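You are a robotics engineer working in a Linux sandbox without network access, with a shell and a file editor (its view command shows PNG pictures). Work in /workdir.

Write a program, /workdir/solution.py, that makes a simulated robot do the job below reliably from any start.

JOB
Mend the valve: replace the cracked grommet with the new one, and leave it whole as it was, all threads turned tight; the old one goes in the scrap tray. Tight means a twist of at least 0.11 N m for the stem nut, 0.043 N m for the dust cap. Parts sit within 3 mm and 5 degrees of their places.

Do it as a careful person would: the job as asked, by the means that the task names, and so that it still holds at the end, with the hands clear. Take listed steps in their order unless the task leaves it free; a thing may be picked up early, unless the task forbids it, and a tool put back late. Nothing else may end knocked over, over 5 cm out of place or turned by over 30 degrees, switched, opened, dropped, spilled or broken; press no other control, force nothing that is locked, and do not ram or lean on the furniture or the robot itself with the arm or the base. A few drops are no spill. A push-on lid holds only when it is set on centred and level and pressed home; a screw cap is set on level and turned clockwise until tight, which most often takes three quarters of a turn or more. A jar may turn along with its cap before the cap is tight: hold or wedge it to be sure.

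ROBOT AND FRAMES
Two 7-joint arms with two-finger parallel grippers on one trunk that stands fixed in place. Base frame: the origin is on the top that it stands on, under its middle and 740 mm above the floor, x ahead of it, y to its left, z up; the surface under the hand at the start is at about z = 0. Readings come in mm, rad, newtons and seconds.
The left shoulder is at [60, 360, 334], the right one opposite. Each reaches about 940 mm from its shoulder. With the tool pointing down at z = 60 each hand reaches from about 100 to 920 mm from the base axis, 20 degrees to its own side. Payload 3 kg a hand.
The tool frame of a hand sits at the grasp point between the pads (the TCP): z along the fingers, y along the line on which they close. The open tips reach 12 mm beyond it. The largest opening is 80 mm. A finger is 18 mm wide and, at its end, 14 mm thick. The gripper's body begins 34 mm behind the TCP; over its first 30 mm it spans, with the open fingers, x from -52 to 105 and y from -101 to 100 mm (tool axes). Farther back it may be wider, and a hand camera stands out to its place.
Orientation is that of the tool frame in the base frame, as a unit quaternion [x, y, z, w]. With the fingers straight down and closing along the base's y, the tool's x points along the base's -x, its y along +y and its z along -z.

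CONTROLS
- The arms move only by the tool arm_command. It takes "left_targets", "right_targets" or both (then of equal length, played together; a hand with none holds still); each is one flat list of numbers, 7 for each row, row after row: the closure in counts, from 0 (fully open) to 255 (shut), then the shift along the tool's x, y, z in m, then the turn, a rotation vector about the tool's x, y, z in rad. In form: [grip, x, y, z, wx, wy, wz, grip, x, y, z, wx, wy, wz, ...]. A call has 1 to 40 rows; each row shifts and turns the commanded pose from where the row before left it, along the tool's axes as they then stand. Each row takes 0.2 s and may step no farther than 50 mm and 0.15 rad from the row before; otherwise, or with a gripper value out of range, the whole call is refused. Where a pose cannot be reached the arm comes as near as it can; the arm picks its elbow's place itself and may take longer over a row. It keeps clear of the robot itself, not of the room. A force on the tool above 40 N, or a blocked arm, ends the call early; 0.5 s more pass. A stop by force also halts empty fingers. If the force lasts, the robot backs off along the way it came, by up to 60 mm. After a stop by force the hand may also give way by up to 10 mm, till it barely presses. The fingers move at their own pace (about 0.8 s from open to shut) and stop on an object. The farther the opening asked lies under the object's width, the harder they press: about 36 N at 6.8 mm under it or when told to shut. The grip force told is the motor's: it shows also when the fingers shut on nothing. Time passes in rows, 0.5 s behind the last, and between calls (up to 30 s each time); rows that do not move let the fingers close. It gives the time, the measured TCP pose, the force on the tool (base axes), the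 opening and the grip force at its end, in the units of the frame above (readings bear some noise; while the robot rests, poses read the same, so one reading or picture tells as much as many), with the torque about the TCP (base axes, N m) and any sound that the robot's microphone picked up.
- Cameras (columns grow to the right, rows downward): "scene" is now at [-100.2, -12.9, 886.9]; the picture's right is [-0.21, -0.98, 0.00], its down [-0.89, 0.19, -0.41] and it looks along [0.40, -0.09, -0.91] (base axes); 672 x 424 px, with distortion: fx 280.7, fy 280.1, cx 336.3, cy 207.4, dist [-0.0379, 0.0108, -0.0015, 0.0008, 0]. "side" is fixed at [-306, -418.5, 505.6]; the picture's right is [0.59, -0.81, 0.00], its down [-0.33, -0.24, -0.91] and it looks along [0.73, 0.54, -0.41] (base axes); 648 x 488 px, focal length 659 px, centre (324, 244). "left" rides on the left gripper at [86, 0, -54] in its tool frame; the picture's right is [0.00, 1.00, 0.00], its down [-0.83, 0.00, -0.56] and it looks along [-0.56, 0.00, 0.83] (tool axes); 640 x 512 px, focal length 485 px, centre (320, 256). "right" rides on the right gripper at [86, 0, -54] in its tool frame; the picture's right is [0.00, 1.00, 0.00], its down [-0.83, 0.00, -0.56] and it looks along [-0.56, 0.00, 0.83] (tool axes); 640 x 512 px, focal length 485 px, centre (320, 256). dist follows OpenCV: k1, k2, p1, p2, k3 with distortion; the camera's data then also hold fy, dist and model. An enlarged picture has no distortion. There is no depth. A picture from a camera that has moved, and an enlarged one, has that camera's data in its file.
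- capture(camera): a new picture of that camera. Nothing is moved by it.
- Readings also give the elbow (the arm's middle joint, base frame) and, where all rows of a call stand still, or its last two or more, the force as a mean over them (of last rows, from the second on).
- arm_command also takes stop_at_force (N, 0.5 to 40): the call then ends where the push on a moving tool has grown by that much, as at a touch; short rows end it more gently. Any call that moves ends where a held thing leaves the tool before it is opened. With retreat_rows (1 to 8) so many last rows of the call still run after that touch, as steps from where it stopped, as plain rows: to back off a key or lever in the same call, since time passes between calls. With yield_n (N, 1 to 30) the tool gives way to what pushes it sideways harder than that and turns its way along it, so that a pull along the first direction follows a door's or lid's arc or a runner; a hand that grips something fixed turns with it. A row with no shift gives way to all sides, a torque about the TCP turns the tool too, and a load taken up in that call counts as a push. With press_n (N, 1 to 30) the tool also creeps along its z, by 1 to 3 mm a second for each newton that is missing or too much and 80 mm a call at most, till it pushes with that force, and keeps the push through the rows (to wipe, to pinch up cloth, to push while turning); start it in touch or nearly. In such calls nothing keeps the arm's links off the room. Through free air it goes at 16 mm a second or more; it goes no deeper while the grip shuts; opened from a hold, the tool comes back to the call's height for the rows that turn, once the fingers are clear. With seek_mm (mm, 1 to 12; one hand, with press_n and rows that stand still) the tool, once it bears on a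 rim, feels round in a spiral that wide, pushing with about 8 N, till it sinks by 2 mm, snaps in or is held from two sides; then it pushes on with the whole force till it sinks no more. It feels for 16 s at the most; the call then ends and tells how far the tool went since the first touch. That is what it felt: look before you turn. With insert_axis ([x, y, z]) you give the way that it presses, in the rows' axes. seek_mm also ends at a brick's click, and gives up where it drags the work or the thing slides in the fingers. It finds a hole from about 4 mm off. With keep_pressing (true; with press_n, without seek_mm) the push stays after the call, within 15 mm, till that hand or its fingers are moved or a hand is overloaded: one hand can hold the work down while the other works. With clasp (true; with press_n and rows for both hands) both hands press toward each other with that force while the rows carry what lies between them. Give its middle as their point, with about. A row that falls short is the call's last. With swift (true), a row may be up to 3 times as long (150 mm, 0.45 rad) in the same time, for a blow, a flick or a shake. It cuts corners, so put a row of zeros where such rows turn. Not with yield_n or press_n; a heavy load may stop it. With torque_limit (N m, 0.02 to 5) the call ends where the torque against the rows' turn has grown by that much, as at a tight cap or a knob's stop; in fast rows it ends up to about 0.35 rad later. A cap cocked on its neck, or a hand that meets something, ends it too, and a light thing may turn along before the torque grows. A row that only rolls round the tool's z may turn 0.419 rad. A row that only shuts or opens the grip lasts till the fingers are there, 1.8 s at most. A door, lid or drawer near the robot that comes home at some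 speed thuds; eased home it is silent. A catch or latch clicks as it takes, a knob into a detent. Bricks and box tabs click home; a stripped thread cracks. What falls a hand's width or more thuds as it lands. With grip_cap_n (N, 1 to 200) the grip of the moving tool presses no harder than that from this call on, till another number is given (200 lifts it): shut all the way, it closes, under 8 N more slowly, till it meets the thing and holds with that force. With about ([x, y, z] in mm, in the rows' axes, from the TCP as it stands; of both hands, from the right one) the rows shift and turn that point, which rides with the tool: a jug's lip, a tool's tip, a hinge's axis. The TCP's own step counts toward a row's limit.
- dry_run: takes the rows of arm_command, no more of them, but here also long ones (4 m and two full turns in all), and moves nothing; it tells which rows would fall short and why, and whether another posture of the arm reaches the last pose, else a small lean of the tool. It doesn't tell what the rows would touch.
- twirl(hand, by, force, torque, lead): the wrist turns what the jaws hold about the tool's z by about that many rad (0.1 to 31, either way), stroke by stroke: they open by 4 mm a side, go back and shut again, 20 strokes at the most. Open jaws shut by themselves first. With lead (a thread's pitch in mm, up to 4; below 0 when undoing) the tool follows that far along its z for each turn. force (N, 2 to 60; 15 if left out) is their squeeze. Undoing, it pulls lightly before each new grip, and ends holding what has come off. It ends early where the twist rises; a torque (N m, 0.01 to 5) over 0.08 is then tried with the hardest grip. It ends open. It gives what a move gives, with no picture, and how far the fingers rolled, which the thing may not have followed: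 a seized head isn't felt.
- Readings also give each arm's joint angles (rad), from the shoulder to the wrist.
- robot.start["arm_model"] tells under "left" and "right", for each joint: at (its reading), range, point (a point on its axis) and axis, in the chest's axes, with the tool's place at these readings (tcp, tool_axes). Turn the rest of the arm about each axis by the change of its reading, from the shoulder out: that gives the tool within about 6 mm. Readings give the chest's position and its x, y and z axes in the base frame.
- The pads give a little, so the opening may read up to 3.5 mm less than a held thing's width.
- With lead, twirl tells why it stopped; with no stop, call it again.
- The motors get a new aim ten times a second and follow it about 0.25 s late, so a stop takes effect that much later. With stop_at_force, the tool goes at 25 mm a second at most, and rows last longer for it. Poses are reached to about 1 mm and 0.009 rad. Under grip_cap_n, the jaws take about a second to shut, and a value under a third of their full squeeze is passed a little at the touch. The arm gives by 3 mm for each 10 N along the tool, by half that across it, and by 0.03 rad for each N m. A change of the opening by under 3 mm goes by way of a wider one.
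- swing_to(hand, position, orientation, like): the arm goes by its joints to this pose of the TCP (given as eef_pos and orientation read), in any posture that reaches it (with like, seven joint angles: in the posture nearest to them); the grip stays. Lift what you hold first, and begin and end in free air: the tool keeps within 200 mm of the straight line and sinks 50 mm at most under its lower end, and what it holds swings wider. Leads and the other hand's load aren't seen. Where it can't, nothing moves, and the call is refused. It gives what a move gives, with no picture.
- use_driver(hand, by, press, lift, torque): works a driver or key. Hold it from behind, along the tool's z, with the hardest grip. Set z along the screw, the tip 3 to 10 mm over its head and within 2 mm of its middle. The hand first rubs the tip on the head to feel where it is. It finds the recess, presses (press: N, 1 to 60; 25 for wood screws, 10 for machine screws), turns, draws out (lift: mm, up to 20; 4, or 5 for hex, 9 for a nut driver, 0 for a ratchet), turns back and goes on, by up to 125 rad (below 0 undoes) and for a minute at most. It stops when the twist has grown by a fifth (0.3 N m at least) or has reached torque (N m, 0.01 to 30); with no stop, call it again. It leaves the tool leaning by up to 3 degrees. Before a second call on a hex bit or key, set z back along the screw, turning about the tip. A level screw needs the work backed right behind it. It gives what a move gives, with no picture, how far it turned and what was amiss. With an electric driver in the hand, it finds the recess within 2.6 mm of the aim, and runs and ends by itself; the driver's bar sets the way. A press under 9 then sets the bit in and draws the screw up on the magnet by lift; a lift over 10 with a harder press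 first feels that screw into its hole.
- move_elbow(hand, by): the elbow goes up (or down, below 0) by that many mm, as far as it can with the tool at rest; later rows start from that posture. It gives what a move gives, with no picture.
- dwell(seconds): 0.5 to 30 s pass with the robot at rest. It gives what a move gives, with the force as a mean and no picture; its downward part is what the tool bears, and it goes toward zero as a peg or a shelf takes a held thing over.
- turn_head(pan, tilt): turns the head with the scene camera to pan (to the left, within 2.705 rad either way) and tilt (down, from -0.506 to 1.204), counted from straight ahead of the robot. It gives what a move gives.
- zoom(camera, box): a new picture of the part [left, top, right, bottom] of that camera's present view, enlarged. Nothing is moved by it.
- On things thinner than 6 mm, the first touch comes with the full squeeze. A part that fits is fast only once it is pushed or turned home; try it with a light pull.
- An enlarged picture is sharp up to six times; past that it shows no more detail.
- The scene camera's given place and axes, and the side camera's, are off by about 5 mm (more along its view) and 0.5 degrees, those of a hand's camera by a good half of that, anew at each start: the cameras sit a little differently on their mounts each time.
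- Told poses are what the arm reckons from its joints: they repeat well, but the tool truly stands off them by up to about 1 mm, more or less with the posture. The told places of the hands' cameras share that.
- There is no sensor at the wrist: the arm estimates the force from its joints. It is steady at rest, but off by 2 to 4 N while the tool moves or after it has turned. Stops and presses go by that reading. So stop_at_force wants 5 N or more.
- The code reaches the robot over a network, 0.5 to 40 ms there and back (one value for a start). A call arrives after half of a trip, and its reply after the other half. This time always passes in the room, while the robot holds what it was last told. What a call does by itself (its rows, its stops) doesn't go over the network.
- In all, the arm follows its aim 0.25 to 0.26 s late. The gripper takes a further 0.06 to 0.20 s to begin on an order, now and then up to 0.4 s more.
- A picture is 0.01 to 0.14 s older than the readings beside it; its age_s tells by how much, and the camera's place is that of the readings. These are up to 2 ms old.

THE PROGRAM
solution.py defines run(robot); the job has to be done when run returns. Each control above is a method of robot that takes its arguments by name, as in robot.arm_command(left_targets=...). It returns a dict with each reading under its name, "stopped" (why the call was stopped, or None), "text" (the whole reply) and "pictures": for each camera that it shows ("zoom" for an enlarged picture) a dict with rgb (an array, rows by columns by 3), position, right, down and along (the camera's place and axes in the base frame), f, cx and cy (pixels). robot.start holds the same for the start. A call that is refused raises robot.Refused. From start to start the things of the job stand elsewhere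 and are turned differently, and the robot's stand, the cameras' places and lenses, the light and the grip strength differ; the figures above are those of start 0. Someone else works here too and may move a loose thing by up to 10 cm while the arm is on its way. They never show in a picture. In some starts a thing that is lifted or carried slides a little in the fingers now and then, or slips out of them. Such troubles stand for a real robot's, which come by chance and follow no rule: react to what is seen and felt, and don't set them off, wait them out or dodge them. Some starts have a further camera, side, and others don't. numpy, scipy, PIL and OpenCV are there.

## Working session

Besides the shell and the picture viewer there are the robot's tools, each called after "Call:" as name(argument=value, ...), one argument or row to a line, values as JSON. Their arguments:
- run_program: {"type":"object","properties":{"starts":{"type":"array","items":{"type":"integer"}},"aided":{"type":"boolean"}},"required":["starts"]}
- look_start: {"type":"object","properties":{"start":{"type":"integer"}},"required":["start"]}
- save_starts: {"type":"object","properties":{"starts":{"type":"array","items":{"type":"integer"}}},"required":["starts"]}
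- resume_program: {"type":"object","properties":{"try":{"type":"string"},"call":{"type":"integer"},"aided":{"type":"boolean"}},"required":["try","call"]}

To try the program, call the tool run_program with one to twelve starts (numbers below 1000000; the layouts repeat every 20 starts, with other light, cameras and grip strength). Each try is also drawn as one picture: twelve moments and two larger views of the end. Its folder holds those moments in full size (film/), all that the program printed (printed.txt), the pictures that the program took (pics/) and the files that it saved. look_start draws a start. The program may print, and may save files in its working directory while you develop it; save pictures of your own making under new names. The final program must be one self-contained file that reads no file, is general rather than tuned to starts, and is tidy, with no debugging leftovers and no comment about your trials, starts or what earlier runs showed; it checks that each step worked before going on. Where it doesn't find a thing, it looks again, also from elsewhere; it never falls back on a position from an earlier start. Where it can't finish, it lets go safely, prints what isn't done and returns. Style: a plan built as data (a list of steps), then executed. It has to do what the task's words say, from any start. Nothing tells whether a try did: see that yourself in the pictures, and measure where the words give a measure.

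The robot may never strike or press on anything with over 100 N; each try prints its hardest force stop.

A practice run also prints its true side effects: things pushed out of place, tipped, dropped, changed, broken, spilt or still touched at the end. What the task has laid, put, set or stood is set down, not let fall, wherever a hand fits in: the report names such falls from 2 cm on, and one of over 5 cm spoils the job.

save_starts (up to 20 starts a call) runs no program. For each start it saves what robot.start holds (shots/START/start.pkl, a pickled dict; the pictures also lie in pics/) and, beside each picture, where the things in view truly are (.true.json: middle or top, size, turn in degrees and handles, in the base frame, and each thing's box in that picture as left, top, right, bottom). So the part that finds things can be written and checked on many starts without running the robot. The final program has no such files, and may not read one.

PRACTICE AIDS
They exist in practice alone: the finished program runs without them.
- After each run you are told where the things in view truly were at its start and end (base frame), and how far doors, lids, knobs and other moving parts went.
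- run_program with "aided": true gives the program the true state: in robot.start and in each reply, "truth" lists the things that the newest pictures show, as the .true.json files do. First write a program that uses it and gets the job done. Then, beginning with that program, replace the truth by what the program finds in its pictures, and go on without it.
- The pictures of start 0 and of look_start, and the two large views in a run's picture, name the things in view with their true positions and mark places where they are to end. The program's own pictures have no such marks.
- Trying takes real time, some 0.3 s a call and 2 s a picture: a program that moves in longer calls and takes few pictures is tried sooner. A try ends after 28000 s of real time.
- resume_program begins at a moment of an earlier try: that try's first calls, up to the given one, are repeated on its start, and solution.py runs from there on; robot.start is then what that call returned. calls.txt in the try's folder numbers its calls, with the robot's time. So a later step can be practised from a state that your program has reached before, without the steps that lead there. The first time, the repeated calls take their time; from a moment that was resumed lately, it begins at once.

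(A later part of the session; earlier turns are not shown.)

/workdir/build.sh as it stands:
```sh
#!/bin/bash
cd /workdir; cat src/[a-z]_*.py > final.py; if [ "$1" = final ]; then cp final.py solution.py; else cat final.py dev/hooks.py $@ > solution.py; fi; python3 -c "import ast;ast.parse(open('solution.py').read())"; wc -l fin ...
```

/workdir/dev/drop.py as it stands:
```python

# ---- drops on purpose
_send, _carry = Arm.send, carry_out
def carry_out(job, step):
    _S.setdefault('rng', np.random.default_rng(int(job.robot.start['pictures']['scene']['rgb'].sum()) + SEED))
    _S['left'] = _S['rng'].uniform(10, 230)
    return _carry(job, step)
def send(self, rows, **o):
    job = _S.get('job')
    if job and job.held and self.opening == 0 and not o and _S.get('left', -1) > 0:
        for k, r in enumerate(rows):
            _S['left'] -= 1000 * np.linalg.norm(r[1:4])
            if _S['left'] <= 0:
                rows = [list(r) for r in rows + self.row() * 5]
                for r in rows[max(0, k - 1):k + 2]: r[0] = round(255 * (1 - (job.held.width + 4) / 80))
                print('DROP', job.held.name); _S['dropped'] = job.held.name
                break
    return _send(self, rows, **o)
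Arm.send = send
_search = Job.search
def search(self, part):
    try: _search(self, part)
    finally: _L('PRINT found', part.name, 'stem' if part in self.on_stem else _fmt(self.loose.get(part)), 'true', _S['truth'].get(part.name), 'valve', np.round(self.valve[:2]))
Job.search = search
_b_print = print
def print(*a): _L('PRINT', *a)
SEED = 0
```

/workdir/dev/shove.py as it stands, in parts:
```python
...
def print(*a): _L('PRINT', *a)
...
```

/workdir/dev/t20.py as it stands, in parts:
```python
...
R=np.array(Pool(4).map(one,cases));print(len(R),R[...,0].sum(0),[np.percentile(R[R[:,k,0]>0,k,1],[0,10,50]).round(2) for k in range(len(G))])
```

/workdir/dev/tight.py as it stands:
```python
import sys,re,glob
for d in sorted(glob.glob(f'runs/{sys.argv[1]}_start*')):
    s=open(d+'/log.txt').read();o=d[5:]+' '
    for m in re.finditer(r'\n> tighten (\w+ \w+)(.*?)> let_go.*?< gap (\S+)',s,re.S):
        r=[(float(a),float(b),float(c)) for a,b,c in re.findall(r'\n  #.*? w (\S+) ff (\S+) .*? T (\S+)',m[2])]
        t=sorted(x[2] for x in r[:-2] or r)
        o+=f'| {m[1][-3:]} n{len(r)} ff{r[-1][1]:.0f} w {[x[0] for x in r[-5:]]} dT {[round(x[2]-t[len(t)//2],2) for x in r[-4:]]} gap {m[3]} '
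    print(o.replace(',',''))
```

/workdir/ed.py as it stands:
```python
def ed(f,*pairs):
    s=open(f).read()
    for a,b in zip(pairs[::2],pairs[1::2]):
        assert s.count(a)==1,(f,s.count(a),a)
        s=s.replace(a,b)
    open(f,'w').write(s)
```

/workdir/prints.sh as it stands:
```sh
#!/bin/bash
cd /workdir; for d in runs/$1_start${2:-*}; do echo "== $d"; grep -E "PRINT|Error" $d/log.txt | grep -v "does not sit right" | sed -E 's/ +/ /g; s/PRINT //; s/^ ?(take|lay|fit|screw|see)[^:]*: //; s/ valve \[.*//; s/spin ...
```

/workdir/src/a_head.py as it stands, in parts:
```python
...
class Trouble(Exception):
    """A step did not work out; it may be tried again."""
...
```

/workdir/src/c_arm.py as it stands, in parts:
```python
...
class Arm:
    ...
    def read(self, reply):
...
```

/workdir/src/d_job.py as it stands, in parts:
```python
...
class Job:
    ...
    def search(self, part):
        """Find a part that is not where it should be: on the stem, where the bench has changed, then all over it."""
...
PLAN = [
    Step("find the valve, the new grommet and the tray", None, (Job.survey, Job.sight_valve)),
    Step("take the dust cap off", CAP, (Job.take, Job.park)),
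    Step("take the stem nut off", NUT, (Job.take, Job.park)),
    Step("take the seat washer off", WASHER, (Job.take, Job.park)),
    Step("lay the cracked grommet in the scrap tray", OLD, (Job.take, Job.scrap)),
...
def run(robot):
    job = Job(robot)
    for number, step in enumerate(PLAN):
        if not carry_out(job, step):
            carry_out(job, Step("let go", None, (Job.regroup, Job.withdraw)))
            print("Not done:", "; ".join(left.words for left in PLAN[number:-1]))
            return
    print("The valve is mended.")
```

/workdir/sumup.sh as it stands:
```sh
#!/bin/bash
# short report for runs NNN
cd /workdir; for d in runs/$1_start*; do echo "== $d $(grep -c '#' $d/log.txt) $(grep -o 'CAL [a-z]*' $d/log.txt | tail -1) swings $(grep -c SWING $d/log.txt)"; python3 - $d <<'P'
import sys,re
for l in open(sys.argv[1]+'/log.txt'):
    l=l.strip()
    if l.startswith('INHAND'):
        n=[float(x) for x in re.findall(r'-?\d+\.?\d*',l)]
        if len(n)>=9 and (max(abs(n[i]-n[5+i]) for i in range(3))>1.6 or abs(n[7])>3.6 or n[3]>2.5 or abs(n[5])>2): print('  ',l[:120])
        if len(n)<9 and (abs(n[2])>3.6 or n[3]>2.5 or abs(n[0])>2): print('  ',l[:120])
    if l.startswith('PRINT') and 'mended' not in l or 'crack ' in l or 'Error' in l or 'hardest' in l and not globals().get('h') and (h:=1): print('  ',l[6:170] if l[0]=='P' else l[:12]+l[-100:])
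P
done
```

Call:
run_program(
  starts=[77,74,70,65,66,76,62,69,61,73],
  aided=true,
)

```text
start 77: the program ran to its end; ended at 871 s after 667 calls; force stops 0; side effects: none; picture: runs/035_start77/film.png
truly, at the start (base frame, mm): new grommet middle [82.0, 110.0, 20.0], turned -115.0 degrees; seat washer middle [150.0, 200.0, 68.0], turned -90.0 degrees; stem nut middle [150.0, 200.0, 78.0], turned -90.0 degrees; dust cap middle [150.0, 200.0, 97.0], turned -90.0 degrees; cracked grommet middle [150.0, 200.0, 62.0], turned -90.0 degrees; scrap top [170.0, -60.0, 4.0], turned -90.0 degrees; leaflet middle [407.0, 139.0, 133.0], turned -95.0 degrees; oil can middle [480.0, 750.0, 93.0], turned -70.0 degrees
truly, at the end (base frame, mm): new grommet middle [149.0, 200.0, 62.0], turned -116.0 degrees; seat washer middle [150.0, 199.0, 68.0], turned -130.0 degrees; stem nut middle [150.0, 200.0, 78.0], turned -88.0 degrees; dust cap middle [150.0, 200.0, 97.0], turned -86.0 degrees; cracked grommet middle [171.0, -62.0, 8.0], turned -43.0 degrees; scrap top [170.0, -60.0, 4.0], turned -90.0 degrees; torch middle [460.0, -340.0, 22.0], turned -65.0 degrees; oil can middle [480.0, 750.0, 93.0], turned -70.0 degrees
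The valve is mended.

start 74: the program ran to its end; ended at 582 s after 479 calls; force stops 0; side effects: none; picture: runs/035_start74/film.png
truly, at the start (base frame, mm): new grommet middle [127.0, 46.0, 20.0], turned -67.0 degrees; seat washer middle [200.0, 200.0, 68.0], turned -90.0 degrees; stem nut middle [200.0, 200.0, 78.0], turned -90.0 degrees; dust cap middle [200.0, 200.0, 97.0], turned -90.0 degrees; cracked grommet middle [200.0, 200.0, 62.0], turned -90.0 degrees; scrap top [220.0, -60.0, 4.0], turned -90.0 degrees; leaflet middle [440.0, 270.0, 133.0], turned -81.0 degrees; oil can middle [530.0, 751.0, 93.0], turned -70.0 degrees; peg stand middle [200.0, 400.0, 13.0], turned -90.0 degrees
truly, at the end (base frame, mm): new grommet middle [200.0, 200.0, 62.0], turned -68.0 degrees; seat washer middle [200.0, 200.0, 68.0], turned -92.0 degrees; stem nut middle [200.0, 200.0, 78.0], turned 157.0 degrees; dust cap middle [200.0, 200.0, 97.0], turned 68.0 degrees; cracked grommet middle [222.0, -62.0, 8.0], turned -63.0 degrees; scrap top [221.0, -60.0, 4.0], turned -90.0 degrees; leaflet middle [440.0, 270.0, 133.0], turned -81.0 degrees; torch middle [510.0, -340.0, 22.0], turned -65.0 degrees; oil can middle [530.0, 751.0, 93.0], turned -70.0 degrees
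The valve is mended.

start 70: the program ran to its end; ended at 596 s after 498 calls; force stops 0; side effects: none; picture: runs/035_start70/film.png
truly, at the start (base frame, mm): new grommet middle [130.0, -109.0, 20.0], turned -87.0 degrees; seat washer middle [200.0, 50.0, 68.0], turned -90.0 degrees; stem nut middle [200.0, 50.0, 78.0], turned -90.0 degrees; dust cap middle [200.0, 50.0, 97.0], turned -90.0 degrees; cracked grommet middle [200.0, 50.0, 62.0], turned -90.0 degrees; scrap top [220.0, -210.0, 4.0], turned -90.0 degrees; leaflet middle [473.0, 89.0, 133.0], turned -97.0 degrees; torch middle [510.0, -490.0, 22.0], turned -65.0 degrees
truly, at the end (base frame, mm): new grommet middle [200.0, 50.0, 62.0], turned -89.0 degrees; seat washer middle [200.0, 50.0, 68.0], turned -124.0 degrees; stem nut middle [200.0, 50.0, 78.0], turned -141.0 degrees; dust cap middle [200.0, 50.0, 97.0], turned 163.0 degrees; cracked grommet middle [221.0, -208.0, 8.0], turned -128.0 degrees; scrap top [220.0, -210.0, 4.0], turned -90.0 degrees; oil can middle [530.0, 601.0, 93.0], turned -70.0 degrees; torch middle [510.0, -490.0, 22.0], turned -65.0 degrees
The valve is mended.

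start 65: the program ran to its end; ended at 647 s after 540 calls; force stops 0; side effects: none; picture: runs/035_start65/film.png
truly, at the start (base frame, mm): new grommet middle [144.0, -78.0, 20.0], turned -74.0 degrees; seat washer middle [200.0, 50.0, 68.0], turned -90.0 degrees; stem nut middle [200.0, 50.0, 78.0], turned -90.0 degrees; dust cap middle [200.0, 50.0, 97.0], turned -90.0 degrees; cracked grommet middle [200.0, 50.0, 62.0], turned -90.0 degrees; scrap top [220.0, -210.0, 4.0], turned -90.0 degrees; leaflet middle [406.0, 152.0, 133.0], turned -73.0 degrees; scrap tray middle [220.0, -210.0, 14.0], turned -90.0 degrees
truly, at the end (base frame, mm): seat washer middle [200.0, 50.0, 68.0], turned -95.0 degrees; stem nut middle [200.0, 50.0, 78.0], turned 34.0 degrees; dust cap middle [200.0, 50.0, 97.0], turned 88.0 degrees; cracked grommet middle [221.0, -208.0, 8.0], turned -127.0 degrees; scrap top [220.0, -210.0, 4.0], turned -90.0 degrees; oil can middle [530.0, 600.0, 93.0], turned -70.0 degrees; torch middle [510.0, -490.0, 22.0], turned -65.0 degrees
fit the seat washer: the seat washer is not where it was
The valve is mended.

start 66: the program ran to its end; ended at 585 s after 493 calls; force stops 0; side effects: none; picture: runs/035_start66/film.png
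truly, at the start (base frame, mm): new grommet middle [320.0, -224.0, 20.0], turned -100.0 degrees; seat washer middle [250.0, 0.0, 68.0], turned -90.0 degrees; stem nut middle [250.0, 0.0, 78.0], turned -90.0 degrees; dust cap middle [250.0, 0.0, 97.0], turned -90.0 degrees; cracked grommet middle [250.0, 0.0, 62.0], turned -90.0 degrees; scrap top [195.0, -226.0, 4.0], turned 4.0 degrees; leaflet middle [420.0, 113.0, 133.0], turned -86.0 degrees; torch middle [560.0, -540.0, 22.0], turned -65.0 degrees
truly, at the end (base frame, mm): new grommet middle [251.0, 0.0, 62.0], turned -102.0 degrees; seat washer middle [250.0, 0.0, 68.0], turned -68.0 degrees; stem nut middle [250.0, 0.0, 78.0], turned 49.0 degrees; dust cap middle [250.0, 0.0, 97.0], turned -84.0 degrees; cracked grommet middle [193.0, -205.0, 8.0], turned -72.0 degrees; scrap top [195.0, -226.0, 4.0], turned 4.0 degrees; oil can middle [580.0, 551.0, 93.0], turned -70.0 degrees; torch middle [560.0, -540.0, 22.0], turned -65.0 degrees
The valve is mended.

start 76: the program ran to its end; ended at 609 s after 496 calls; force stops 0; side effects: none; picture: runs/035_start76/film.png
truly, at the start (base frame, mm): new grommet middle [190.0, -141.0, 20.0], turned -80.0 degrees; seat washer middle [250.0, 0.0, 68.0], turned -90.0 degrees; stem nut middle [250.0, 0.0, 78.0], turned -90.0 degrees; dust cap middle [250.0, 0.0, 97.0], turned -90.0 degrees; cracked grommet middle [250.0, 0.0, 62.0], turned -90.0 degrees; scrap top [270.0, -260.0, 4.0], turned -90.0 degrees; leaflet middle [538.0, -25.0, 133.0], turned -97.0 degrees; torch middle [560.0, -540.0, 22.0], turned -65.0 degrees; scrap tray middle [270.0, -260.0, 14.0], turned -90.0 degrees
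truly, at the end (base frame, mm): new grommet middle [250.0, 0.0, 62.0], turned -81.0 degrees; seat washer middle [251.0, 0.0, 68.0], turned -175.0 degrees; stem nut middle [250.0, 0.0, 78.0], turned 49.0 degrees; dust cap middle [250.0, 0.0, 97.0], turned 66.0 degrees; cracked grommet middle [271.0, -258.0, 8.0], turned -133.0 degrees; scrap top [270.0, -261.0, 4.0], turned -90.0 degrees; oil can middle [580.0, 551.0, 93.0], turned -70.0 degrees; torch middle [560.0, -540.0, 22.0], turned -65.0 degrees
The valve is mended.

start 62: the program ran to its end; ended at 599 s after 503 calls; force stops 0; side effects: none; picture: runs/035_start62/film.png
truly, at the start (base frame, mm): new grommet middle [167.0, 34.0, 20.0], turned -125.0 degrees; seat washer middle [200.0, 150.0, 68.0], turned -90.0 degrees; stem nut middle [200.0, 150.0, 78.0], turned -90.0 degrees; dust cap middle [200.0, 150.0, 97.0], turned -90.0 degrees; cracked grommet middle [200.0, 150.0, 62.0], turned -90.0 degrees; scrap top [220.0, -110.0, 4.0], turned -90.0 degrees; leaflet middle [429.0, 261.0, 133.0], turned -90.0 degrees; oil can middle [530.0, 700.0, 93.0], turned -70.0 degrees; peg stand middle [200.0, 350.0, 13.0], turned -90.0 degrees; scrap tray middle [220.0, -110.0, 14.0], turned -90.0 degrees; round peg block middle [167.0, 34.0, 13.0], turned -125.0 degrees
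truly, at the end (base frame, mm): new grommet middle [200.0, 150.0, 62.0], turned -127.0 degrees; seat washer middle [200.0, 150.0, 68.0], turned -91.0 degrees; stem nut middle [200.0, 150.0, 78.0], turned 151.0 degrees; dust cap middle [200.0, 150.0, 97.0], turned -81.0 degrees; cracked grommet middle [223.0, -112.0, 8.0], turned -63.0 degrees; scrap top [220.0, -110.0, 4.0], turned -90.0 degrees; leaflet middle [429.0, 261.0, 133.0], turned -90.0 degrees; torch middle [510.0, -390.0, 22.0], turned -65.0 degrees; oil can middle [530.0, 700.0, 93.0], turned -70.0 degrees
The valve is mended.

start 69: the program ran to its end; ended at 606 s after 499 calls; force stops 0; side effects: none; picture: runs/035_start69/film.png
truly, at the start (base frame, mm): new grommet middle [200.0, -28.0, 20.0], turned -88.0 degrees; seat washer middle [200.0, 100.0, 68.0], turned -90.0 degrees; stem nut middle [200.0, 100.0, 78.0], turned -90.0 degrees; dust cap middle [200.0, 100.0, 97.0], turned -90.0 degrees; cracked grommet middle [200.0, 100.0, 62.0], turned -90.0 degrees; scrap top [220.0, -160.0, 4.0], turned -90.0 degrees; leaflet middle [397.0, 226.0, 133.0], turned -85.0 degrees; oil can middle [530.0, 651.0, 93.0], turned -70.0 degrees
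truly, at the end (base frame, mm): new grommet middle [200.0, 100.0, 62.0], turned -90.0 degrees; seat washer middle [200.0, 100.0, 68.0], turned -91.0 degrees; stem nut middle [200.0, 100.0, 78.0], turned 149.0 degrees; dust cap middle [200.0, 100.0, 97.0], turned -104.0 degrees; cracked grommet middle [238.0, -163.0, 8.0], turned -24.0 degrees; scrap top [220.0, -160.0, 4.0], turned -90.0 degrees; oil can middle [530.0, 651.0, 93.0], turned -70.0 degrees; torch middle [510.0, -440.0, 22.0], turned -65.0 degrees; leaflet middle [397.0, 226.0, 133.0], turned -85.0 degrees
The valve is mended.

start 61: the program ran to its end; ended at 579 s after 476 calls; force stops 0; side effects: none; picture: runs/035_start61/film.png
truly, at the start (base frame, mm): new grommet middle [180.0, 25.0, 20.0], turned -107.0 degrees; seat washer middle [250.0, 150.0, 68.0], turned -90.0 degrees; stem nut middle [250.0, 150.0, 78.0], turned -90.0 degrees; dust cap middle [250.0, 150.0, 97.0], turned -90.0 degrees; cracked grommet middle [250.0, 150.0, 62.0], turned -90.0 degrees; scrap top [270.0, -110.0, 4.0], turned -90.0 degrees; leaflet middle [469.0, 197.0, 133.0], turned -78.0 degrees; peg stand middle [250.0, 350.0, 13.0], turned -90.0 degrees; scrap tray middle [270.0, -110.0, 14.0], turned -90.0 degrees
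truly, at the end (base frame, mm): new grommet middle [250.0, 150.0, 62.0], turned -107.0 degrees; seat washer middle [250.0, 150.0, 68.0], turned -62.0 degrees; stem nut middle [250.0, 150.0, 78.0], turned -94.0 degrees; dust cap middle [250.0, 150.0, 97.0], turned 32.0 degrees; cracked grommet middle [272.0, -112.0, 8.0], turned -53.0 degrees; scrap top [270.0, -110.0, 4.0], turned -90.0 degrees; torch middle [560.0, -390.0, 22.0], turned -65.0 degrees; oil can middle [580.0, 700.0, 93.0], turned -70.0 degrees; leaflet middle [469.0, 197.0, 133.0], turned -78.0 degrees; peg stand middle [250.0, 350.0, 13.0], turned -90.0 degrees
The valve is mended.

start 73: the program ran to its end; ended at 590 s after 467 calls; force stops 0; side effects: none; picture: runs/035_start73/film.png
truly, at the start (base frame, mm): new grommet middle [282.0, -27.0, 20.0], turned -83.0 degrees; seat washer middle [300.0, 100.0, 68.0], turned -90.0 degrees; stem nut middle [300.0, 100.0, 78.0], turned -90.0 degrees; dust cap middle [300.0, 100.0, 97.0], turned -90.0 degrees; cracked grommet middle [300.0, 100.0, 62.0], turned -90.0 degrees; scrap top [262.0, -122.0, 4.0], turned 7.0 degrees; leaflet middle [547.0, 4.0, 133.0], turned -110.0 degrees; oil can middle [630.0, 650.0, 93.0], turned -70.0 degrees; peg stand middle [300.0, 300.0, 13.0], turned -90.0 degrees; scrap tray middle [262.0, -122.0, 14.0], turned 7.0 degrees; round peg block middle [282.0, -27.0, 13.0], turned -83.0 degrees
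truly, at the end (base frame, mm): new grommet middle [300.0, 100.0, 62.0], turned -85.0 degrees; seat washer middle [301.0, 100.0, 68.0], turned -129.0 degrees; stem nut middle [300.0, 100.0, 78.0], turned 79.0 degrees; dust cap middle [300.0, 100.0, 97.0], turned 68.0 degrees; cracked grommet middle [263.0, -126.0, 8.0], turned -83.0 degrees; scrap top [262.0, -122.0, 4.0], turned 7.0 degrees; torch middle [610.0, -440.0, 22.0], turned -65.0 degrees; oil can middle [630.0, 650.0, 93.0], turned -70.0 degrees; peg stand middle [300.0, 300.0, 13.0], turned -90.0 degrees
fit the seat washer: the seat washer is not where it was
The valve is mended.
```

```bash
cd /workdir; ./sumup.sh 035; python3 dev/tight.py 035
```

```text
== runs/035_start61 330 CAL right swings 16
== runs/035_start62 338 CAL right swings 31
== runs/035_start65 371 CAL left swings 25
   fit the seat washer: the seat washer is not where it was
== runs/035_start66 336 CAL left swings 19
== runs/035_start69 341 CAL right swings 28
   INHAND cracked grommet [ 0.01  0.07 -0.19] tilt 6.7 s 0.42 true (array([ 0.03,  0.74, -0.48]), 7)
== runs/035_start70 348 CAL left swings 19
== runs/035_start73 312 CAL right swings 12
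   fit the seat washer: the seat washer is not where it was
== runs/035_start74 329 CAL right swings 20
== runs/035_start76 344 CAL left swings 20
== runs/035_start77 508 CAL right swings 23
035_start61 | nut n24 ff32 w [14.8 14.8 15.4 15.7 15.9] dT [0.14 0.06 0.21 0.13] gap 0.06 | cap n47 ff38 w [11.0 11.0 11.0 11.3 11.6] dT [0.05 0.08 0.22 0.11] gap 0.15 
035_start62 | nut n14 ff33 w [14.4 14.4 14.4 15.2 15.6] dT [0.22 0.21 0.44 0.21] gap 0.24 | cap n38 ff34 w [11.8 11.8 11.0 11.0 11.8] dT [0.16 0.02 0.14 0.16] gap -0.19 
035_start65 | nut n54 ff32 w [14.6 14.6 14.6 14.6 15.6] dT [0.1 0.16 0.32 0.07] gap -0.13 | cap n38 ff32 w [11.0 11.0 11.0 11.3 11.5] dT [-0.09 0.01 0.09 0.07] gap -0.06 
035_start66 | nut n52 ff29 w [14.6 14.6 14.8 15.2 15.6] dT [0.25 0.16 0.24 0.19] gap -0.12 | cap n23 ff32 w [11.0 11.0 11.2 11.2 11.6] dT [0.23 0.0 0.03 0.11] gap 0.23 
035_start69 | nut n39 ff31 w [14.7 14.7 15.2 15.4 15.9] dT [0.1 0.21 0.0 0.03] gap -0.19 | cap n30 ff26 w [11.3 11.3 11.3 11.5 11.7] dT [0.04 0.06 -0.19 0.18] gap -0.09 
035_start70 | nut n53 ff30 w [14.6 14.6 14.6 15.4 15.6] dT [0.08 0.05 0.12 0.14] gap 0.19 | cap n36 ff32 w [11.3 11.3 11.5 11.5 11.8] dT [0.12 0.08 0.04 0.01] gap -0.42 
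035_start73 | nut n32 ff30 w [14.6 14.6 14.6 14.6 15.6] dT [0.08 0.21 0.22 0.22] gap -0.23 | cap n3 ff29 w [11.2 11.2 11.8] dT [0.0 0.29 0.24] gap 0.06 
035_start74 | nut n19 ff30 w [14.9 15.2 15.5 15.8 16.2] dT [-0.02 -0.01 -0.15 -0.24] gap 0.02 | cap n41 ff30 w [11.2 11.2 11.2 11.2 11.6] dT [-0.13 -0.09 -0.16 -0.17] gap 0.02 
035_start76 | nut n45 ff29 w [15.2 15.3 16.0 16.2 16.4] dT [0.03 0.17 0.18 0.27] gap 0.13 | cap n31 ff29 w [11.4 11.2 11.2 11.2 11.6] dT [0.02 0.09 0.23 0.05] gap -0.08 
035_start77 | nut n37 ff26 w [14.7 15.0 15.2 15.6 15.8] dT [0.24 0.2 0.12 0.09] gap -0.30 | cap n53 ff26 w [11.2 11.2 11.2 11.2 11.7] dT [-0.06 0.08 0.08 0.11] gap -0.21 
```

```bash
cd /workdir && cat dev/tight.py; cat > dev/tight2.py <<'E'
import sys,glob,re
for d in sorted(glob.glob(f'runs/{sys.argv[1]}_start*')):
    log=open(d+'/log.txt').read();out=d[9:]
    for name in ('stem nut','dust cap'):
        seg=log[log.rindex('> tighten '+name):];seg=seg[:seg.index('> let_go')];R=[];y=None
        for l in seg.split('\n'):
            m=re.search(r'#\d+ . t\d+ n\d+ \[[^\]]*\] \[ *(-?[\d.]+)[^\]]*\] w ([\d.]+)',l)
            if not m: continue
            t=re.search(r"'%s': \(([^)]*)\)"%name,l)
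            if t: y=int(t[1].split(',')[3])
            R.append((float(m[1]),y,float(m[2])))
        w=lambda a:(a+180)%360-180
        out+=' | '+' '.join(f'{-w(b[0]-a[0]):.0f}/{-w(b[1]-a[1]) if a[1] is not None else "?"}' for a,b in list(zip(R,R[1:]))[-5:])
    print(out)
E
python3 dev/tight2.py 035
```

```text
import sys,re,glob
for d in sorted(glob.glob(f'runs/{sys.argv[1]}_start*')):
    s=open(d+'/log.txt').read();o=d[5:]+' '
    for m in re.finditer(r'\n> tighten (\w+ \w+)(.*?)> let_go.*?< gap (\S+)',s,re.S):
        r=[(float(a),float(b),float(c)) for a,b,c in re.findall(r'\n  #.*? w (\S+) ff (\S+) .*? T (\S+)',m[2])]
        t=sorted(x[2] for x in r[:-2] or r)
        o+=f'| {m[1][-3:]} n{len(r)} ff{r[-1][1]:.0f} w {[x[0] for x in r[-5:]]} dT {[round(x[2]-t[len(t)//2],2) for x in r[-4:]]} gap {m[3]} '
    print(o.replace(',',''))
start61 | 9/8 -179/1 9/1 4/0 4/0 | 9/9 9/9 9/8 9/1 4/-1
start62 | 9/9 9/8 9/9 8/4 4/0 | 9/6 9/0 9/0 8/2 9/-1
start65 | 9/9 9/8 9/9 9/7 9/1 | 9/9 9/9 9/8 9/2 4/0
start66 | 9/9 9/8 9/7 4/1 4/0 | 9/9 9/8 -180/0 8/4 9/0
start69 | 9/8 9/8 9/5 4/1 4/0 | 9/9 9/9 9/7 9/1 4/0
start70 | 9/8 9/9 9/8 9/3 4/1 | 9/8 9/9 9/0 4/0 4/0
start73 | 9/8 9/9 9/8 9/8 9/0 | 0/? -0/? 9/? 9/2 9/0
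start74 | 9/8 9/4 4/0 4/1 4/0 | 9/9 9/8 9/9 9/9 9/0
start76 | 9/4 -180/0 9/0 4/1 4/0 | 9/-1 9/3 9/7 9/7 9/0
start77 | 9/8 9/8 4/0 4/1 4/0 | 9/10 9/8 9/9 9/6 9/1
```

```bash
cd /workdir && python3 - <<'E'
from ed import ed
ed('src/d_job.py','for left in PLAN[number:-1]))','for left in PLAN[number:-1] or [step]))')
E
cat >> dev/drop.py <<'E'
ATTEMPTS = 3
_identify, _look_round = Job.identify, Job.look_round
def look_round(self): _S['looks'] = 0; return _look_round(self)
def identify(self, part, spots):
    _S['looks'] = _S.get('looks', 0) + 1
    if _S['looks'] > 9: raise Trouble('cut')
    _identify(self, part, spots); _S['looks'] = 0
Job.identify, Job.look_round = identify, look_round
E
./build.sh dev/drop.py
```

```text
1372 final.py
```

Call:
run_program(
  starts=[30,31,32,33,35,36,38,40],
  aided=true,
)

```text
start 30: the program ran to its end; ended at 1200 s after 1462 calls; force stops 1, the hardest at 40 N; side effects: none; picture: runs/036_start30/film.png
truly, at the start (base frame, mm): new grommet middle [130.0, -109.0, 20.0], turned -87.0 degrees; seat washer middle [200.0, 50.0, 68.0], turned -90.0 degrees; stem nut middle [200.0, 50.0, 78.0], turned -90.0 degrees; dust cap middle [200.0, 50.0, 97.0], turned -90.0 degrees; cracked grommet middle [200.0, 50.0, 62.0], turned -90.0 degrees; scrap top [220.0, -210.0, 4.0], turned -90.0 degrees; leaflet middle [473.0, 88.0, 133.0], turned -97.0 degrees; torch middle [510.0, -490.0, 22.0], turned -65.0 degrees
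truly, at the end (base frame, mm): new grommet middle [200.0, 50.0, 62.0], turned -116.0 degrees; seat washer middle [200.0, 50.0, 68.0], turned 116.0 degrees; stem nut middle [200.0, 50.0, 78.0], turned 34.0 degrees; dust cap middle [200.0, 50.0, 97.0], turned -94.0 degrees; cracked grommet middle [220.0, -212.0, 8.0], turned 49.0 degrees; scrap top [220.0, -210.0, 4.0], turned -90.0 degrees; oil can middle [530.0, 600.0, 93.0], turned -70.0 degrees; torch middle [510.0, -490.0, 22.0], turned -65.0 degrees

start 31: the program ran to its end; ended at 192 s after 167 calls; force stops 0; side effects: none; picture: runs/036_start31/film.png
truly, at the start (base frame, mm): new grommet middle [235.0, 11.0, 20.0], turned -109.0 degrees; seat washer middle [300.0, 100.0, 68.0], turned -90.0 degrees; stem nut middle [300.0, 100.0, 78.0], turned -90.0 degrees; dust cap middle [300.0, 100.0, 97.0], turned -90.0 degrees; cracked grommet middle [300.0, 100.0, 62.0], turned -90.0 degrees; scrap top [271.0, -128.0, 4.0], turned -87.0 degrees; leaflet middle [530.0, 153.0, 133.0], turned -106.0 degrees; peg stand middle [300.0, 300.0, 13.0], turned -90.0 degrees; torch middle [610.0, -440.0, 22.0], turned -65.0 degrees; round peg block middle [235.0, 11.0, 13.0], turned -109.0 degrees
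truly, at the end (base frame, mm): new grommet middle [235.0, 11.0, 20.0], turned -109.0 degrees; seat washer middle [300.0, 100.0, 68.0], turned -90.0 degrees; stem nut middle [300.0, 100.0, 78.0], turned -90.0 degrees; dust cap middle [223.0, 42.0, 6.0], turned -47.0 degrees; cracked grommet middle [300.0, 100.0, 62.0], turned -90.0 degrees; scrap top [271.0, -128.0, 4.0], turned -87.0 degrees; torch middle [610.0, -440.0, 22.0], turned -65.0 degrees; oil can middle [630.0, 650.0, 93.0], turned -70.0 degrees; peg stand middle [300.0, 300.0, 13.0], turned -90.0 degrees

start 32: the program ran to its end; ended at 453 s after 325 calls; force stops 0; side effects: none; picture: runs/036_start32/film.png
truly, at the start (base frame, mm): new grommet middle [270.0, -31.0, 20.0], turned -119.0 degrees; seat washer middle [250.0, 100.0, 68.0], turned -90.0 degrees; stem nut middle [250.0, 100.0, 78.0], turned -90.0 degrees; dust cap middle [250.0, 100.0, 97.0], turned -90.0 degrees; cracked grommet middle [250.0, 100.0, 62.0], turned -90.0 degrees; scrap top [270.0, -160.0, 4.0], turned -90.0 degrees; leaflet middle [508.0, 111.0, 133.0], turned -106.0 degrees; peg stand middle [250.0, 300.0, 13.0], turned -90.0 degrees; oil can middle [580.0, 650.0, 93.0], turned -70.0 degrees; torch middle [560.0, -440.0, 22.0], turned -65.0 degrees
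truly, at the end (base frame, mm): new grommet middle [270.0, -31.0, 20.0], turned -119.0 degrees; seat washer middle [264.0, 227.0, 14.0], turned -93.0 degrees; stem nut middle [204.0, -59.0, 8.0], turned -1.0 degrees; dust cap middle [180.0, 20.0, 7.0], turned 124.0 degrees; cracked grommet middle [250.0, 100.0, 62.0], turned -90.0 degrees; scrap top [270.0, -160.0, 4.0], turned -90.0 degrees; torch middle [560.0, -440.0, 22.0], turned -65.0 degrees; oil can middle [580.0, 650.0, 93.0], turned -70.0 degrees

start 33: the program ran to its end; ended at 685 s after 514 calls; force stops 0; side effects: none; picture: runs/036_start33/film.png
truly, at the start (base frame, mm): new grommet middle [282.0, -27.0, 20.0], turned -83.0 degrees; seat washer middle [300.0, 100.0, 68.0], turned -90.0 degrees; stem nut middle [300.0, 100.0, 78.0], turned -90.0 degrees; dust cap middle [300.0, 100.0, 97.0], turned -90.0 degrees; cracked grommet middle [300.0, 100.0, 62.0], turned -90.0 degrees; scrap top [262.0, -122.0, 4.0], turned 7.0 degrees; leaflet middle [547.0, 4.0, 133.0], turned -110.0 degrees; peg stand middle [300.0, 300.0, 13.0], turned -90.0 degrees; oil can middle [630.0, 650.0, 93.0], turned -70.0 degrees
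truly, at the end (base frame, mm): new grommet middle [286.0, -15.0, 18.0], turned -95.0 degrees; seat washer middle [164.0, 100.0, 2.0], turned -82.0 degrees; stem nut middle [370.0, 200.0, 8.0], turned 146.0 degrees; dust cap middle [215.0, 50.0, 7.0], turned -99.0 degrees; cracked grommet middle [261.0, -124.0, 8.0], turned -147.0 degrees; scrap top [262.0, -122.0, 4.0], turned 7.0 degrees; torch middle [610.0, -440.0, 22.0], turned -65.0 degrees; oil can middle [630.0, 650.0, 93.0], turned -70.0 degrees; peg stand middle [300.0, 300.0, 13.0], turned -90.0 degrees

start 35: the program ran to its end; ended at 1186 s after 883 calls; force stops 0; side effects: none; picture: runs/036_start35/film.png
truly, at the start (base frame, mm): new grommet middle [196.0, -21.0, 20.0], turned -99.0 degrees; seat washer middle [250.0, 100.0, 68.0], turned -90.0 degrees; stem nut middle [250.0, 100.0, 78.0], turned -90.0 degrees; dust cap middle [250.0, 100.0, 97.0], turned -90.0 degrees; cracked grommet middle [250.0, 100.0, 62.0], turned -90.0 degrees; scrap top [270.0, -160.0, 4.0], turned -90.0 degrees; leaflet middle [519.0, 145.0, 133.0], turned -78.0 degrees; peg stand middle [250.0, 300.0, 13.0], turned -90.0 degrees; torch middle [560.0, -440.0, 22.0], turned -65.0 degrees
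truly, at the end (base frame, mm): new grommet middle [250.0, 100.0, 62.0], turned -98.0 degrees; seat washer middle [250.0, 100.0, 68.0], turned -124.0 degrees; stem nut middle [250.0, 100.0, 78.0], turned -156.0 degrees; dust cap middle [166.0, 133.0, 6.0], turned 79.0 degrees; cracked grommet middle [290.0, -159.0, 8.0], turned -90.0 degrees; scrap top [270.0, -160.0, 4.0], turned -90.0 degrees; oil can middle [580.0, 650.0, 93.0], turned -70.0 degrees; torch middle [560.0, -440.0, 22.0], turned -65.0 degrees

start 36: the program ran to its end; ended at 488 s after 841 calls; force stops 0; side effects: none; picture: runs/036_start36/film.png
truly, at the start (base frame, mm): new grommet middle [190.0, -141.0, 20.0], turned -80.0 degrees; seat washer middle [250.0, 0.0, 68.0], turned -90.0 degrees; stem nut middle [250.0, 0.0, 78.0], turned -90.0 degrees; dust cap middle [250.0, 0.0, 97.0], turned -90.0 degrees; cracked grommet middle [250.0, 0.0, 62.0], turned -90.0 degrees; scrap top [270.0, -260.0, 4.0], turned -90.0 degrees; leaflet middle [538.0, -25.0, 133.0], turned -97.0 degrees; torch middle [560.0, -540.0, 22.0], turned -65.0 degrees; scrap tray middle [270.0, -260.0, 14.0], turned -90.0 degrees
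truly, at the end (base frame, mm): new grommet middle [190.0, -141.0, 20.0], turned -80.0 degrees; seat washer middle [250.0, 0.0, 68.0], turned -90.0 degrees; stem nut middle [-13.0, -35.0, 8.0], turned 84.0 degrees; dust cap middle [166.0, 49.0, 7.0], turned -82.0 degrees; cracked grommet middle [250.0, 0.0, 62.0], turned -90.0 degrees; scrap top [270.0, -260.0, 4.0], turned -90.0 degrees; oil can middle [580.0, 551.0, 93.0], turned -70.0 degrees; torch middle [560.0, -540.0, 22.0], turned -65.0 degrees

start 38: the program ran to its end; ended at 458 s after 328 calls; force stops 1, the hardest at 40 N; side effects: none; picture: runs/036_start38/film.png
truly, at the start (base frame, mm): new grommet middle [222.0, -42.0, 20.0], turned -73.0 degrees; seat washer middle [250.0, 100.0, 68.0], turned -90.0 degrees; stem nut middle [250.0, 100.0, 78.0], turned -90.0 degrees; dust cap middle [250.0, 100.0, 97.0], turned -90.0 degrees; cracked grommet middle [250.0, 100.0, 62.0], turned -90.0 degrees; scrap top [270.0, -160.0, 4.0], turned -90.0 degrees; leaflet middle [473.0, 97.0, 133.0], turned -101.0 degrees; scrap tray middle [270.0, -160.0, 14.0], turned -90.0 degrees; peg stand middle [250.0, 300.0, 13.0], turned -90.0 degrees; round peg block middle [222.0, -42.0, 13.0], turned -73.0 degrees
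truly, at the end (base frame, mm): new grommet middle [222.0, -42.0, 20.0], turned -73.0 degrees; seat washer middle [284.0, 287.0, 2.0], turned 69.0 degrees; stem nut middle [114.0, 90.0, 8.0], turned -70.0 degrees; dust cap middle [170.0, 20.0, 7.0], turned -119.0 degrees; cracked grommet middle [250.0, 100.0, 62.0], turned -90.0 degrees; scrap top [270.0, -160.0, 4.0], turned -90.0 degrees; torch middle [560.0, -440.0, 22.0], turned -65.0 degrees; oil can middle [580.0, 651.0, 93.0], turned -70.0 degrees

start 40: the program ran to its end; ended at 765 s after 554 calls; force stops 0; side effects: none; picture: runs/036_start40/film.png
truly, at the start (base frame, mm): new grommet middle [287.0, -8.0, 20.0], turned -80.0 degrees; seat washer middle [250.0, 100.0, 68.0], turned -90.0 degrees; stem nut middle [250.0, 100.0, 78.0], turned -90.0 degrees; dust cap middle [250.0, 100.0, 97.0], turned -90.0 degrees; cracked grommet middle [250.0, 100.0, 62.0], turned -90.0 degrees; scrap top [270.0, -160.0, 4.0], turned -90.0 degrees; leaflet middle [472.0, 152.0, 133.0], turned -99.0 degrees; peg stand middle [250.0, 300.0, 13.0], turned -90.0 degrees; scrap tray middle [270.0, -160.0, 14.0], turned -90.0 degrees; round peg block middle [287.0, -8.0, 13.0], turned -80.0 degrees; torch middle [560.0, -440.0, 22.0], turned -65.0 degrees
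truly, at the end (base frame, mm): new grommet middle [287.0, -8.0, 20.0], turned -80.0 degrees; seat washer middle [250.0, 100.0, 68.0], turned -90.0 degrees; stem nut middle [447.0, -189.0, 8.0], turned -157.0 degrees; dust cap middle [175.0, 14.0, 7.0], turned 91.0 degrees; cracked grommet middle [250.0, 100.0, 62.0], turned -90.0 degrees; scrap top [270.0, -160.0, 4.0], turned -90.0 degrees; torch middle [560.0, -440.0, 22.0], turned -65.0 degrees; oil can middle [580.0, 650.0, 93.0], turned -70.0 degrees
```

```bash
cd /workdir; for s in 30 31 32 33 35 36 38 40; do echo "$s: $(grep -c 'PRINT DROP' runs/036_start$s/log.txt) drops"; ./prints.sh 036 $s | sed -E 's/<.*> //' | awk '!(seen[$0]++>0)' | grep -B1 -v "DROP\|found\|==" | grep -v "^--"; done
```

```text
30: 8 drops
 DROP dust cap
stopped in row 4 (left hand): the force on the tool passed its limit at 40 N (the readings are from after the 
 found dust cap true (216, -75, 7, 69, 0)
The valve is mended.
31: 1 drops
 found dust cap true (223, 42, 6, -47, 90)
there is no room for the hand at the dust cap
Not done: take the dust cap off; take the stem nut off; take the seat washer off; lay the cracked grommet in t
32: 3 drops
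 found seat washer true (264, 227, 14, -93, 0)
there is no room for the hand at the seat washer
Not done: take the seat washer off; lay the cracked grommet in the scrap tray; fit the new grommet; fit the se
33: 5 drops
 found new grommet true (286, -15, 18, -95, 22)
there is no room for the hand at the new grommet
Not done: fit the new grommet; fit the seat washer; screw the stem nut tight; screw the dust cap tight; see th
35: 7 drops
 found dust cap true (163, 165, 7, 91, 180)
the dust cap is not where it was
 found dust cap true (136, 222, 7, 91, 180)
the dust cap does not stand up
Not done: screw the dust cap tight; see that the cracked grommet is in the tray
36: 2 drops
 found stem nut None true (-13, -35, 8, 84, 180)
the stem nut is nowhere to be seen
Not done: take the stem nut off; take the seat washer off; lay the cracked grommet in the scrap tray; fit the 
38: 3 drops
 DROP dust cap
stopped in row 5 (right hand): the force on the tool passed its limit at 40 N (the readings are from after the
 found seat washer true (284, 287, 2, 69, 180)
there is no room for the hand at the seat washer
Not done: take the seat washer off; lay the cracked grommet in the scrap tray; fit the new grommet; fit the se
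40: 2 drops
 DROP dust cap
the dust cap is not between the fingers
 found stem nut true (163, -22, 8, -28, 90)
the stem nut does not stand up
 found stem nut true (164, 133, 8, 80, 90)
Not done: take the stem nut off; take the seat washer off; lay the cracked grommet in the scrap tray; fit the 
```

```bash
cd /workdir && ls && cat build.sh && wc -l src/*.py && ./sumup.sh 036 | head -80
```

```text
build.sh
dev
ed.py
final.py
fits.sh
last.sh
mont.py
pics
prints.sh
runs
shots
solution.py
src
start0
sumup.sh
#!/bin/bash
cd /workdir; cat src/[a-z]_*.py > final.py; if [ "$1" = final ]; then cp final.py solution.py; else cat final.py dev/hooks.py $@ > solution.py; fi; python3 -c "import ast;ast.parse(open('solution.py').read())"; wc -l final.py
  175 src/a_head.py
  284 src/b_see.py
  268 src/c_arm.py
  645 src/d_job.py
 1372 total
== runs/036_start30 569 CAL left swings 79
   DROP dust cap
   take the dust cap off: stopped in row 4 (left hand): the force on the tool passed its limit at 40 N (the readings are from after the stop); the commanded pose is no
   found dust cap <[199.92 -50.74   6.5 ] tilt 0.0 spin 4 s 0.66> true (200, -50, 7, 58, 0) valve [200.  50.]
   DROP stem nut
   take the stem nut off: the stem nut does not sit right between the fingers
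   found stem nut <[285.76 -44.25   7.5 ] tilt 0.0 spin 0 s 0.60> true (286, -44, 8, 90, 0) valve [200.  50.]
   DROP seat washer
   take the seat washer off: the seat washer does not sit right between the fingers
   found seat washer <[288.52 -93.8    2.  ] tilt 0.0 spin 3 s 0.69> true (288, -94, 2, -1, 0) valve [200.  50.]
   DROP cracked grommet
   lay the cracked grommet in the scrap tray: the cracked grommet does not sit right between the fingers
   found cracked grommet <[207.26 -24.41   4.  ] tilt 0.0 spin 2 s 0.60> true (207, -24, 4, -91, 0) valve [200.  50.]
   DROP new grommet
   fit the new grommet: the new grommet does not sit right between the fingers
   found new grommet <[ 128.22 -109.06   19.1 ] tilt 6.5 spin -200 s 0.57> true (128, -109, 20, -88, 7) valve [200.  50.]
   DROP seat washer
   fit the seat washer: the seat washer does not sit right between the fingers
   found seat washer <[288.94 -30.47   2.  ] tilt 0.0 spin 3 s 0.66> true (289, -31, 2, 119, 0) valve [200.  50.]
   DROP stem nut
   screw the stem nut tight: the stem nut does not sit right between the fingers
   found stem nut <[300.34 139.92   7.5 ] tilt 0.0 spin -0 s 0.61> true (300, 140, 8, 90, 0) valve [200.  50.]
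   DROP dust cap
   screw the dust cap tight: the dust cap does not sit right between the fingers
   found dust cap <[215.72 -74.97   6.5 ] tilt 0.0 spin 5 s 0.68> true (216, -75, 7, 69, 0) valve [200.  50.]
== runs/036_start31 67 CAL right swings 13
   DROP dust cap
   take the dust cap off: the dust cap does not sit right between the fingers
   found dust cap <[222.65  41.82   6.35] tilt 90.0 spin -227 s 0.54> true (223, 42, 6, -47, 90) valve [300. 100.]
   take the dust cap off: there is no room for the hand at the dust cap
   found dust cap <[222.79  41.93   6.35] tilt 90.0 spin -227 s 0.53> true (223, 42, 6, -47, 90) valve [300. 100.]
   take the dust cap off: there is no room for the hand at the dust cap
   Not done: take the dust cap off; take the stem nut off; take the seat washer off; lay the cracked grommet in the scrap tray; fit the new grommet; fit the seat washe
== runs/036_start32 161 CAL right swings 34
   DROP dust cap
   take the dust cap off: the dust cap does not sit right between the fingers
   found dust cap <[179.55  95.58   6.5 ] tilt 0.0 spin 2 s 0.65> true (180, 96, 7, 94, 0) valve [250. 100.]
   DROP stem nut
   take the stem nut off: the stem nut does not sit right between the fingers
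   found stem nut <[134.72  91.37   7.5 ] tilt 0.0 spin -2 s 0.60> true (135, 91, 8, -91, 0) valve [250. 100.]
   DROP seat washer
   take the seat washer off: the seat washer does not sit right between the fingers
   found seat washer <[264.3  226.46  14.98] tilt 0.0 spin 3 s 0.59> true (264, 227, 14, -93, 0) valve [250. 100.]
   take the seat washer off: there is no room for the hand at the seat washer
   found seat washer <[264.44 226.38  14.86] tilt 0.0 spin 2 s 0.60> true (264, 227, 14, -93, 0) valve [250. 100.]
   take the seat washer off: there is no room for the hand at the seat washer
   Not done: take the seat washer off; lay the cracked grommet in the scrap tray; fit the new grommet; fit the seat washer; screw the stem nut tight; screw the dust ca
== runs/036_start33 276 CAL right swings 43
   DROP dust cap
   take the dust cap off: the dust cap does not sit right between the fingers
   found dust cap <[216.32 101.97   6.5 ] tilt 0.0 spin 1 s 0.70> true (216, 102, 7, -99, 0) valve [300. 100.]
   DROP stem nut
   take the stem nut off: the stem nut does not sit right between the fingers
   found stem nut <[216.47 117.83   7.5 ] tilt 90.0 spin -126 s 0.51> true (216, 118, 8, -125, 90) valve [300. 100.]
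   DROP seat washer
   take the seat washer off: the seat washer does not sit right between the fingers
   found seat washer <[228.65  95.77   2.  ] tilt 0.0 spin 2 s 0.68> true (229, 96, 2, -81, 0) valve [300. 100.]
   DROP cracked grommet
   lay the cracked grommet in the scrap tray: the cracked grommet does not sit right between the fingers
   found cracked grommet <[222.47  87.63   4.  ] tilt 0.0 spin 2 s 0.63> true (222, 88, 4, -172, 180) valve [300. 100.]
   DROP new grommet
   fit the new grommet: the new grommet does not sit right between the fingers
   found new grommet <[285.81 -15.23  17.28] tilt 23.1 spin 62 s 0.58> true (286, -15, 18, -95, 22) valve [300. 100.]
   fit the new grommet: there is no room for the hand at the new grommet
   found new grommet <[285.71 -15.32  17.59] tilt 22.7 spin 62 s 0.57> true (286, -15, 18, -95, 22) valve [300. 100.]
   fit the new grommet: there is no room for the hand at the new grommet
   Not done: fit the new grommet; fit the seat washer; screw the stem nut tight; screw the dust cap tight; see that the cracked grommet is in the tray
== runs/036_start35 520 CAL right swings 54
   DROP stem nut
   take the stem nut off: the stem nut does not sit right between the fingers
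   found stem nut <[294.58 -10.92   7.5 ] tilt 0.0 spin 30 s 0.58> true (294, -11, 8, 60, 0) valve [250. 100.]
   DROP seat washer
   take the seat washer off: the seat washer does not sit right between the fingers
   found seat washer <[348.51  25.18   2.  ] tilt 0.0 spin 2 s 0.68> true (348, 25, 2, -60, 0) valve [250. 100.]
   DROP cracked grommet
   lay the cracked grommet in the scrap tray: the cracked grommet does not sit right between the fingers
   found cracked grommet <[242.96 -16.72   4.02] tilt 0.2 spin -176 s 0.58> true (243, -17, 4, -65, 0) valve [250. 100.]
   DROP new grommet
   fit the new grommet: the new grommet does not sit right between the fingers
   found new grommet <[196.03 -19.13  19.95] tilt 0.0 spin 0 s 0.51> true (196, -19, 20, -97, 6) valve [250. 100.]
```

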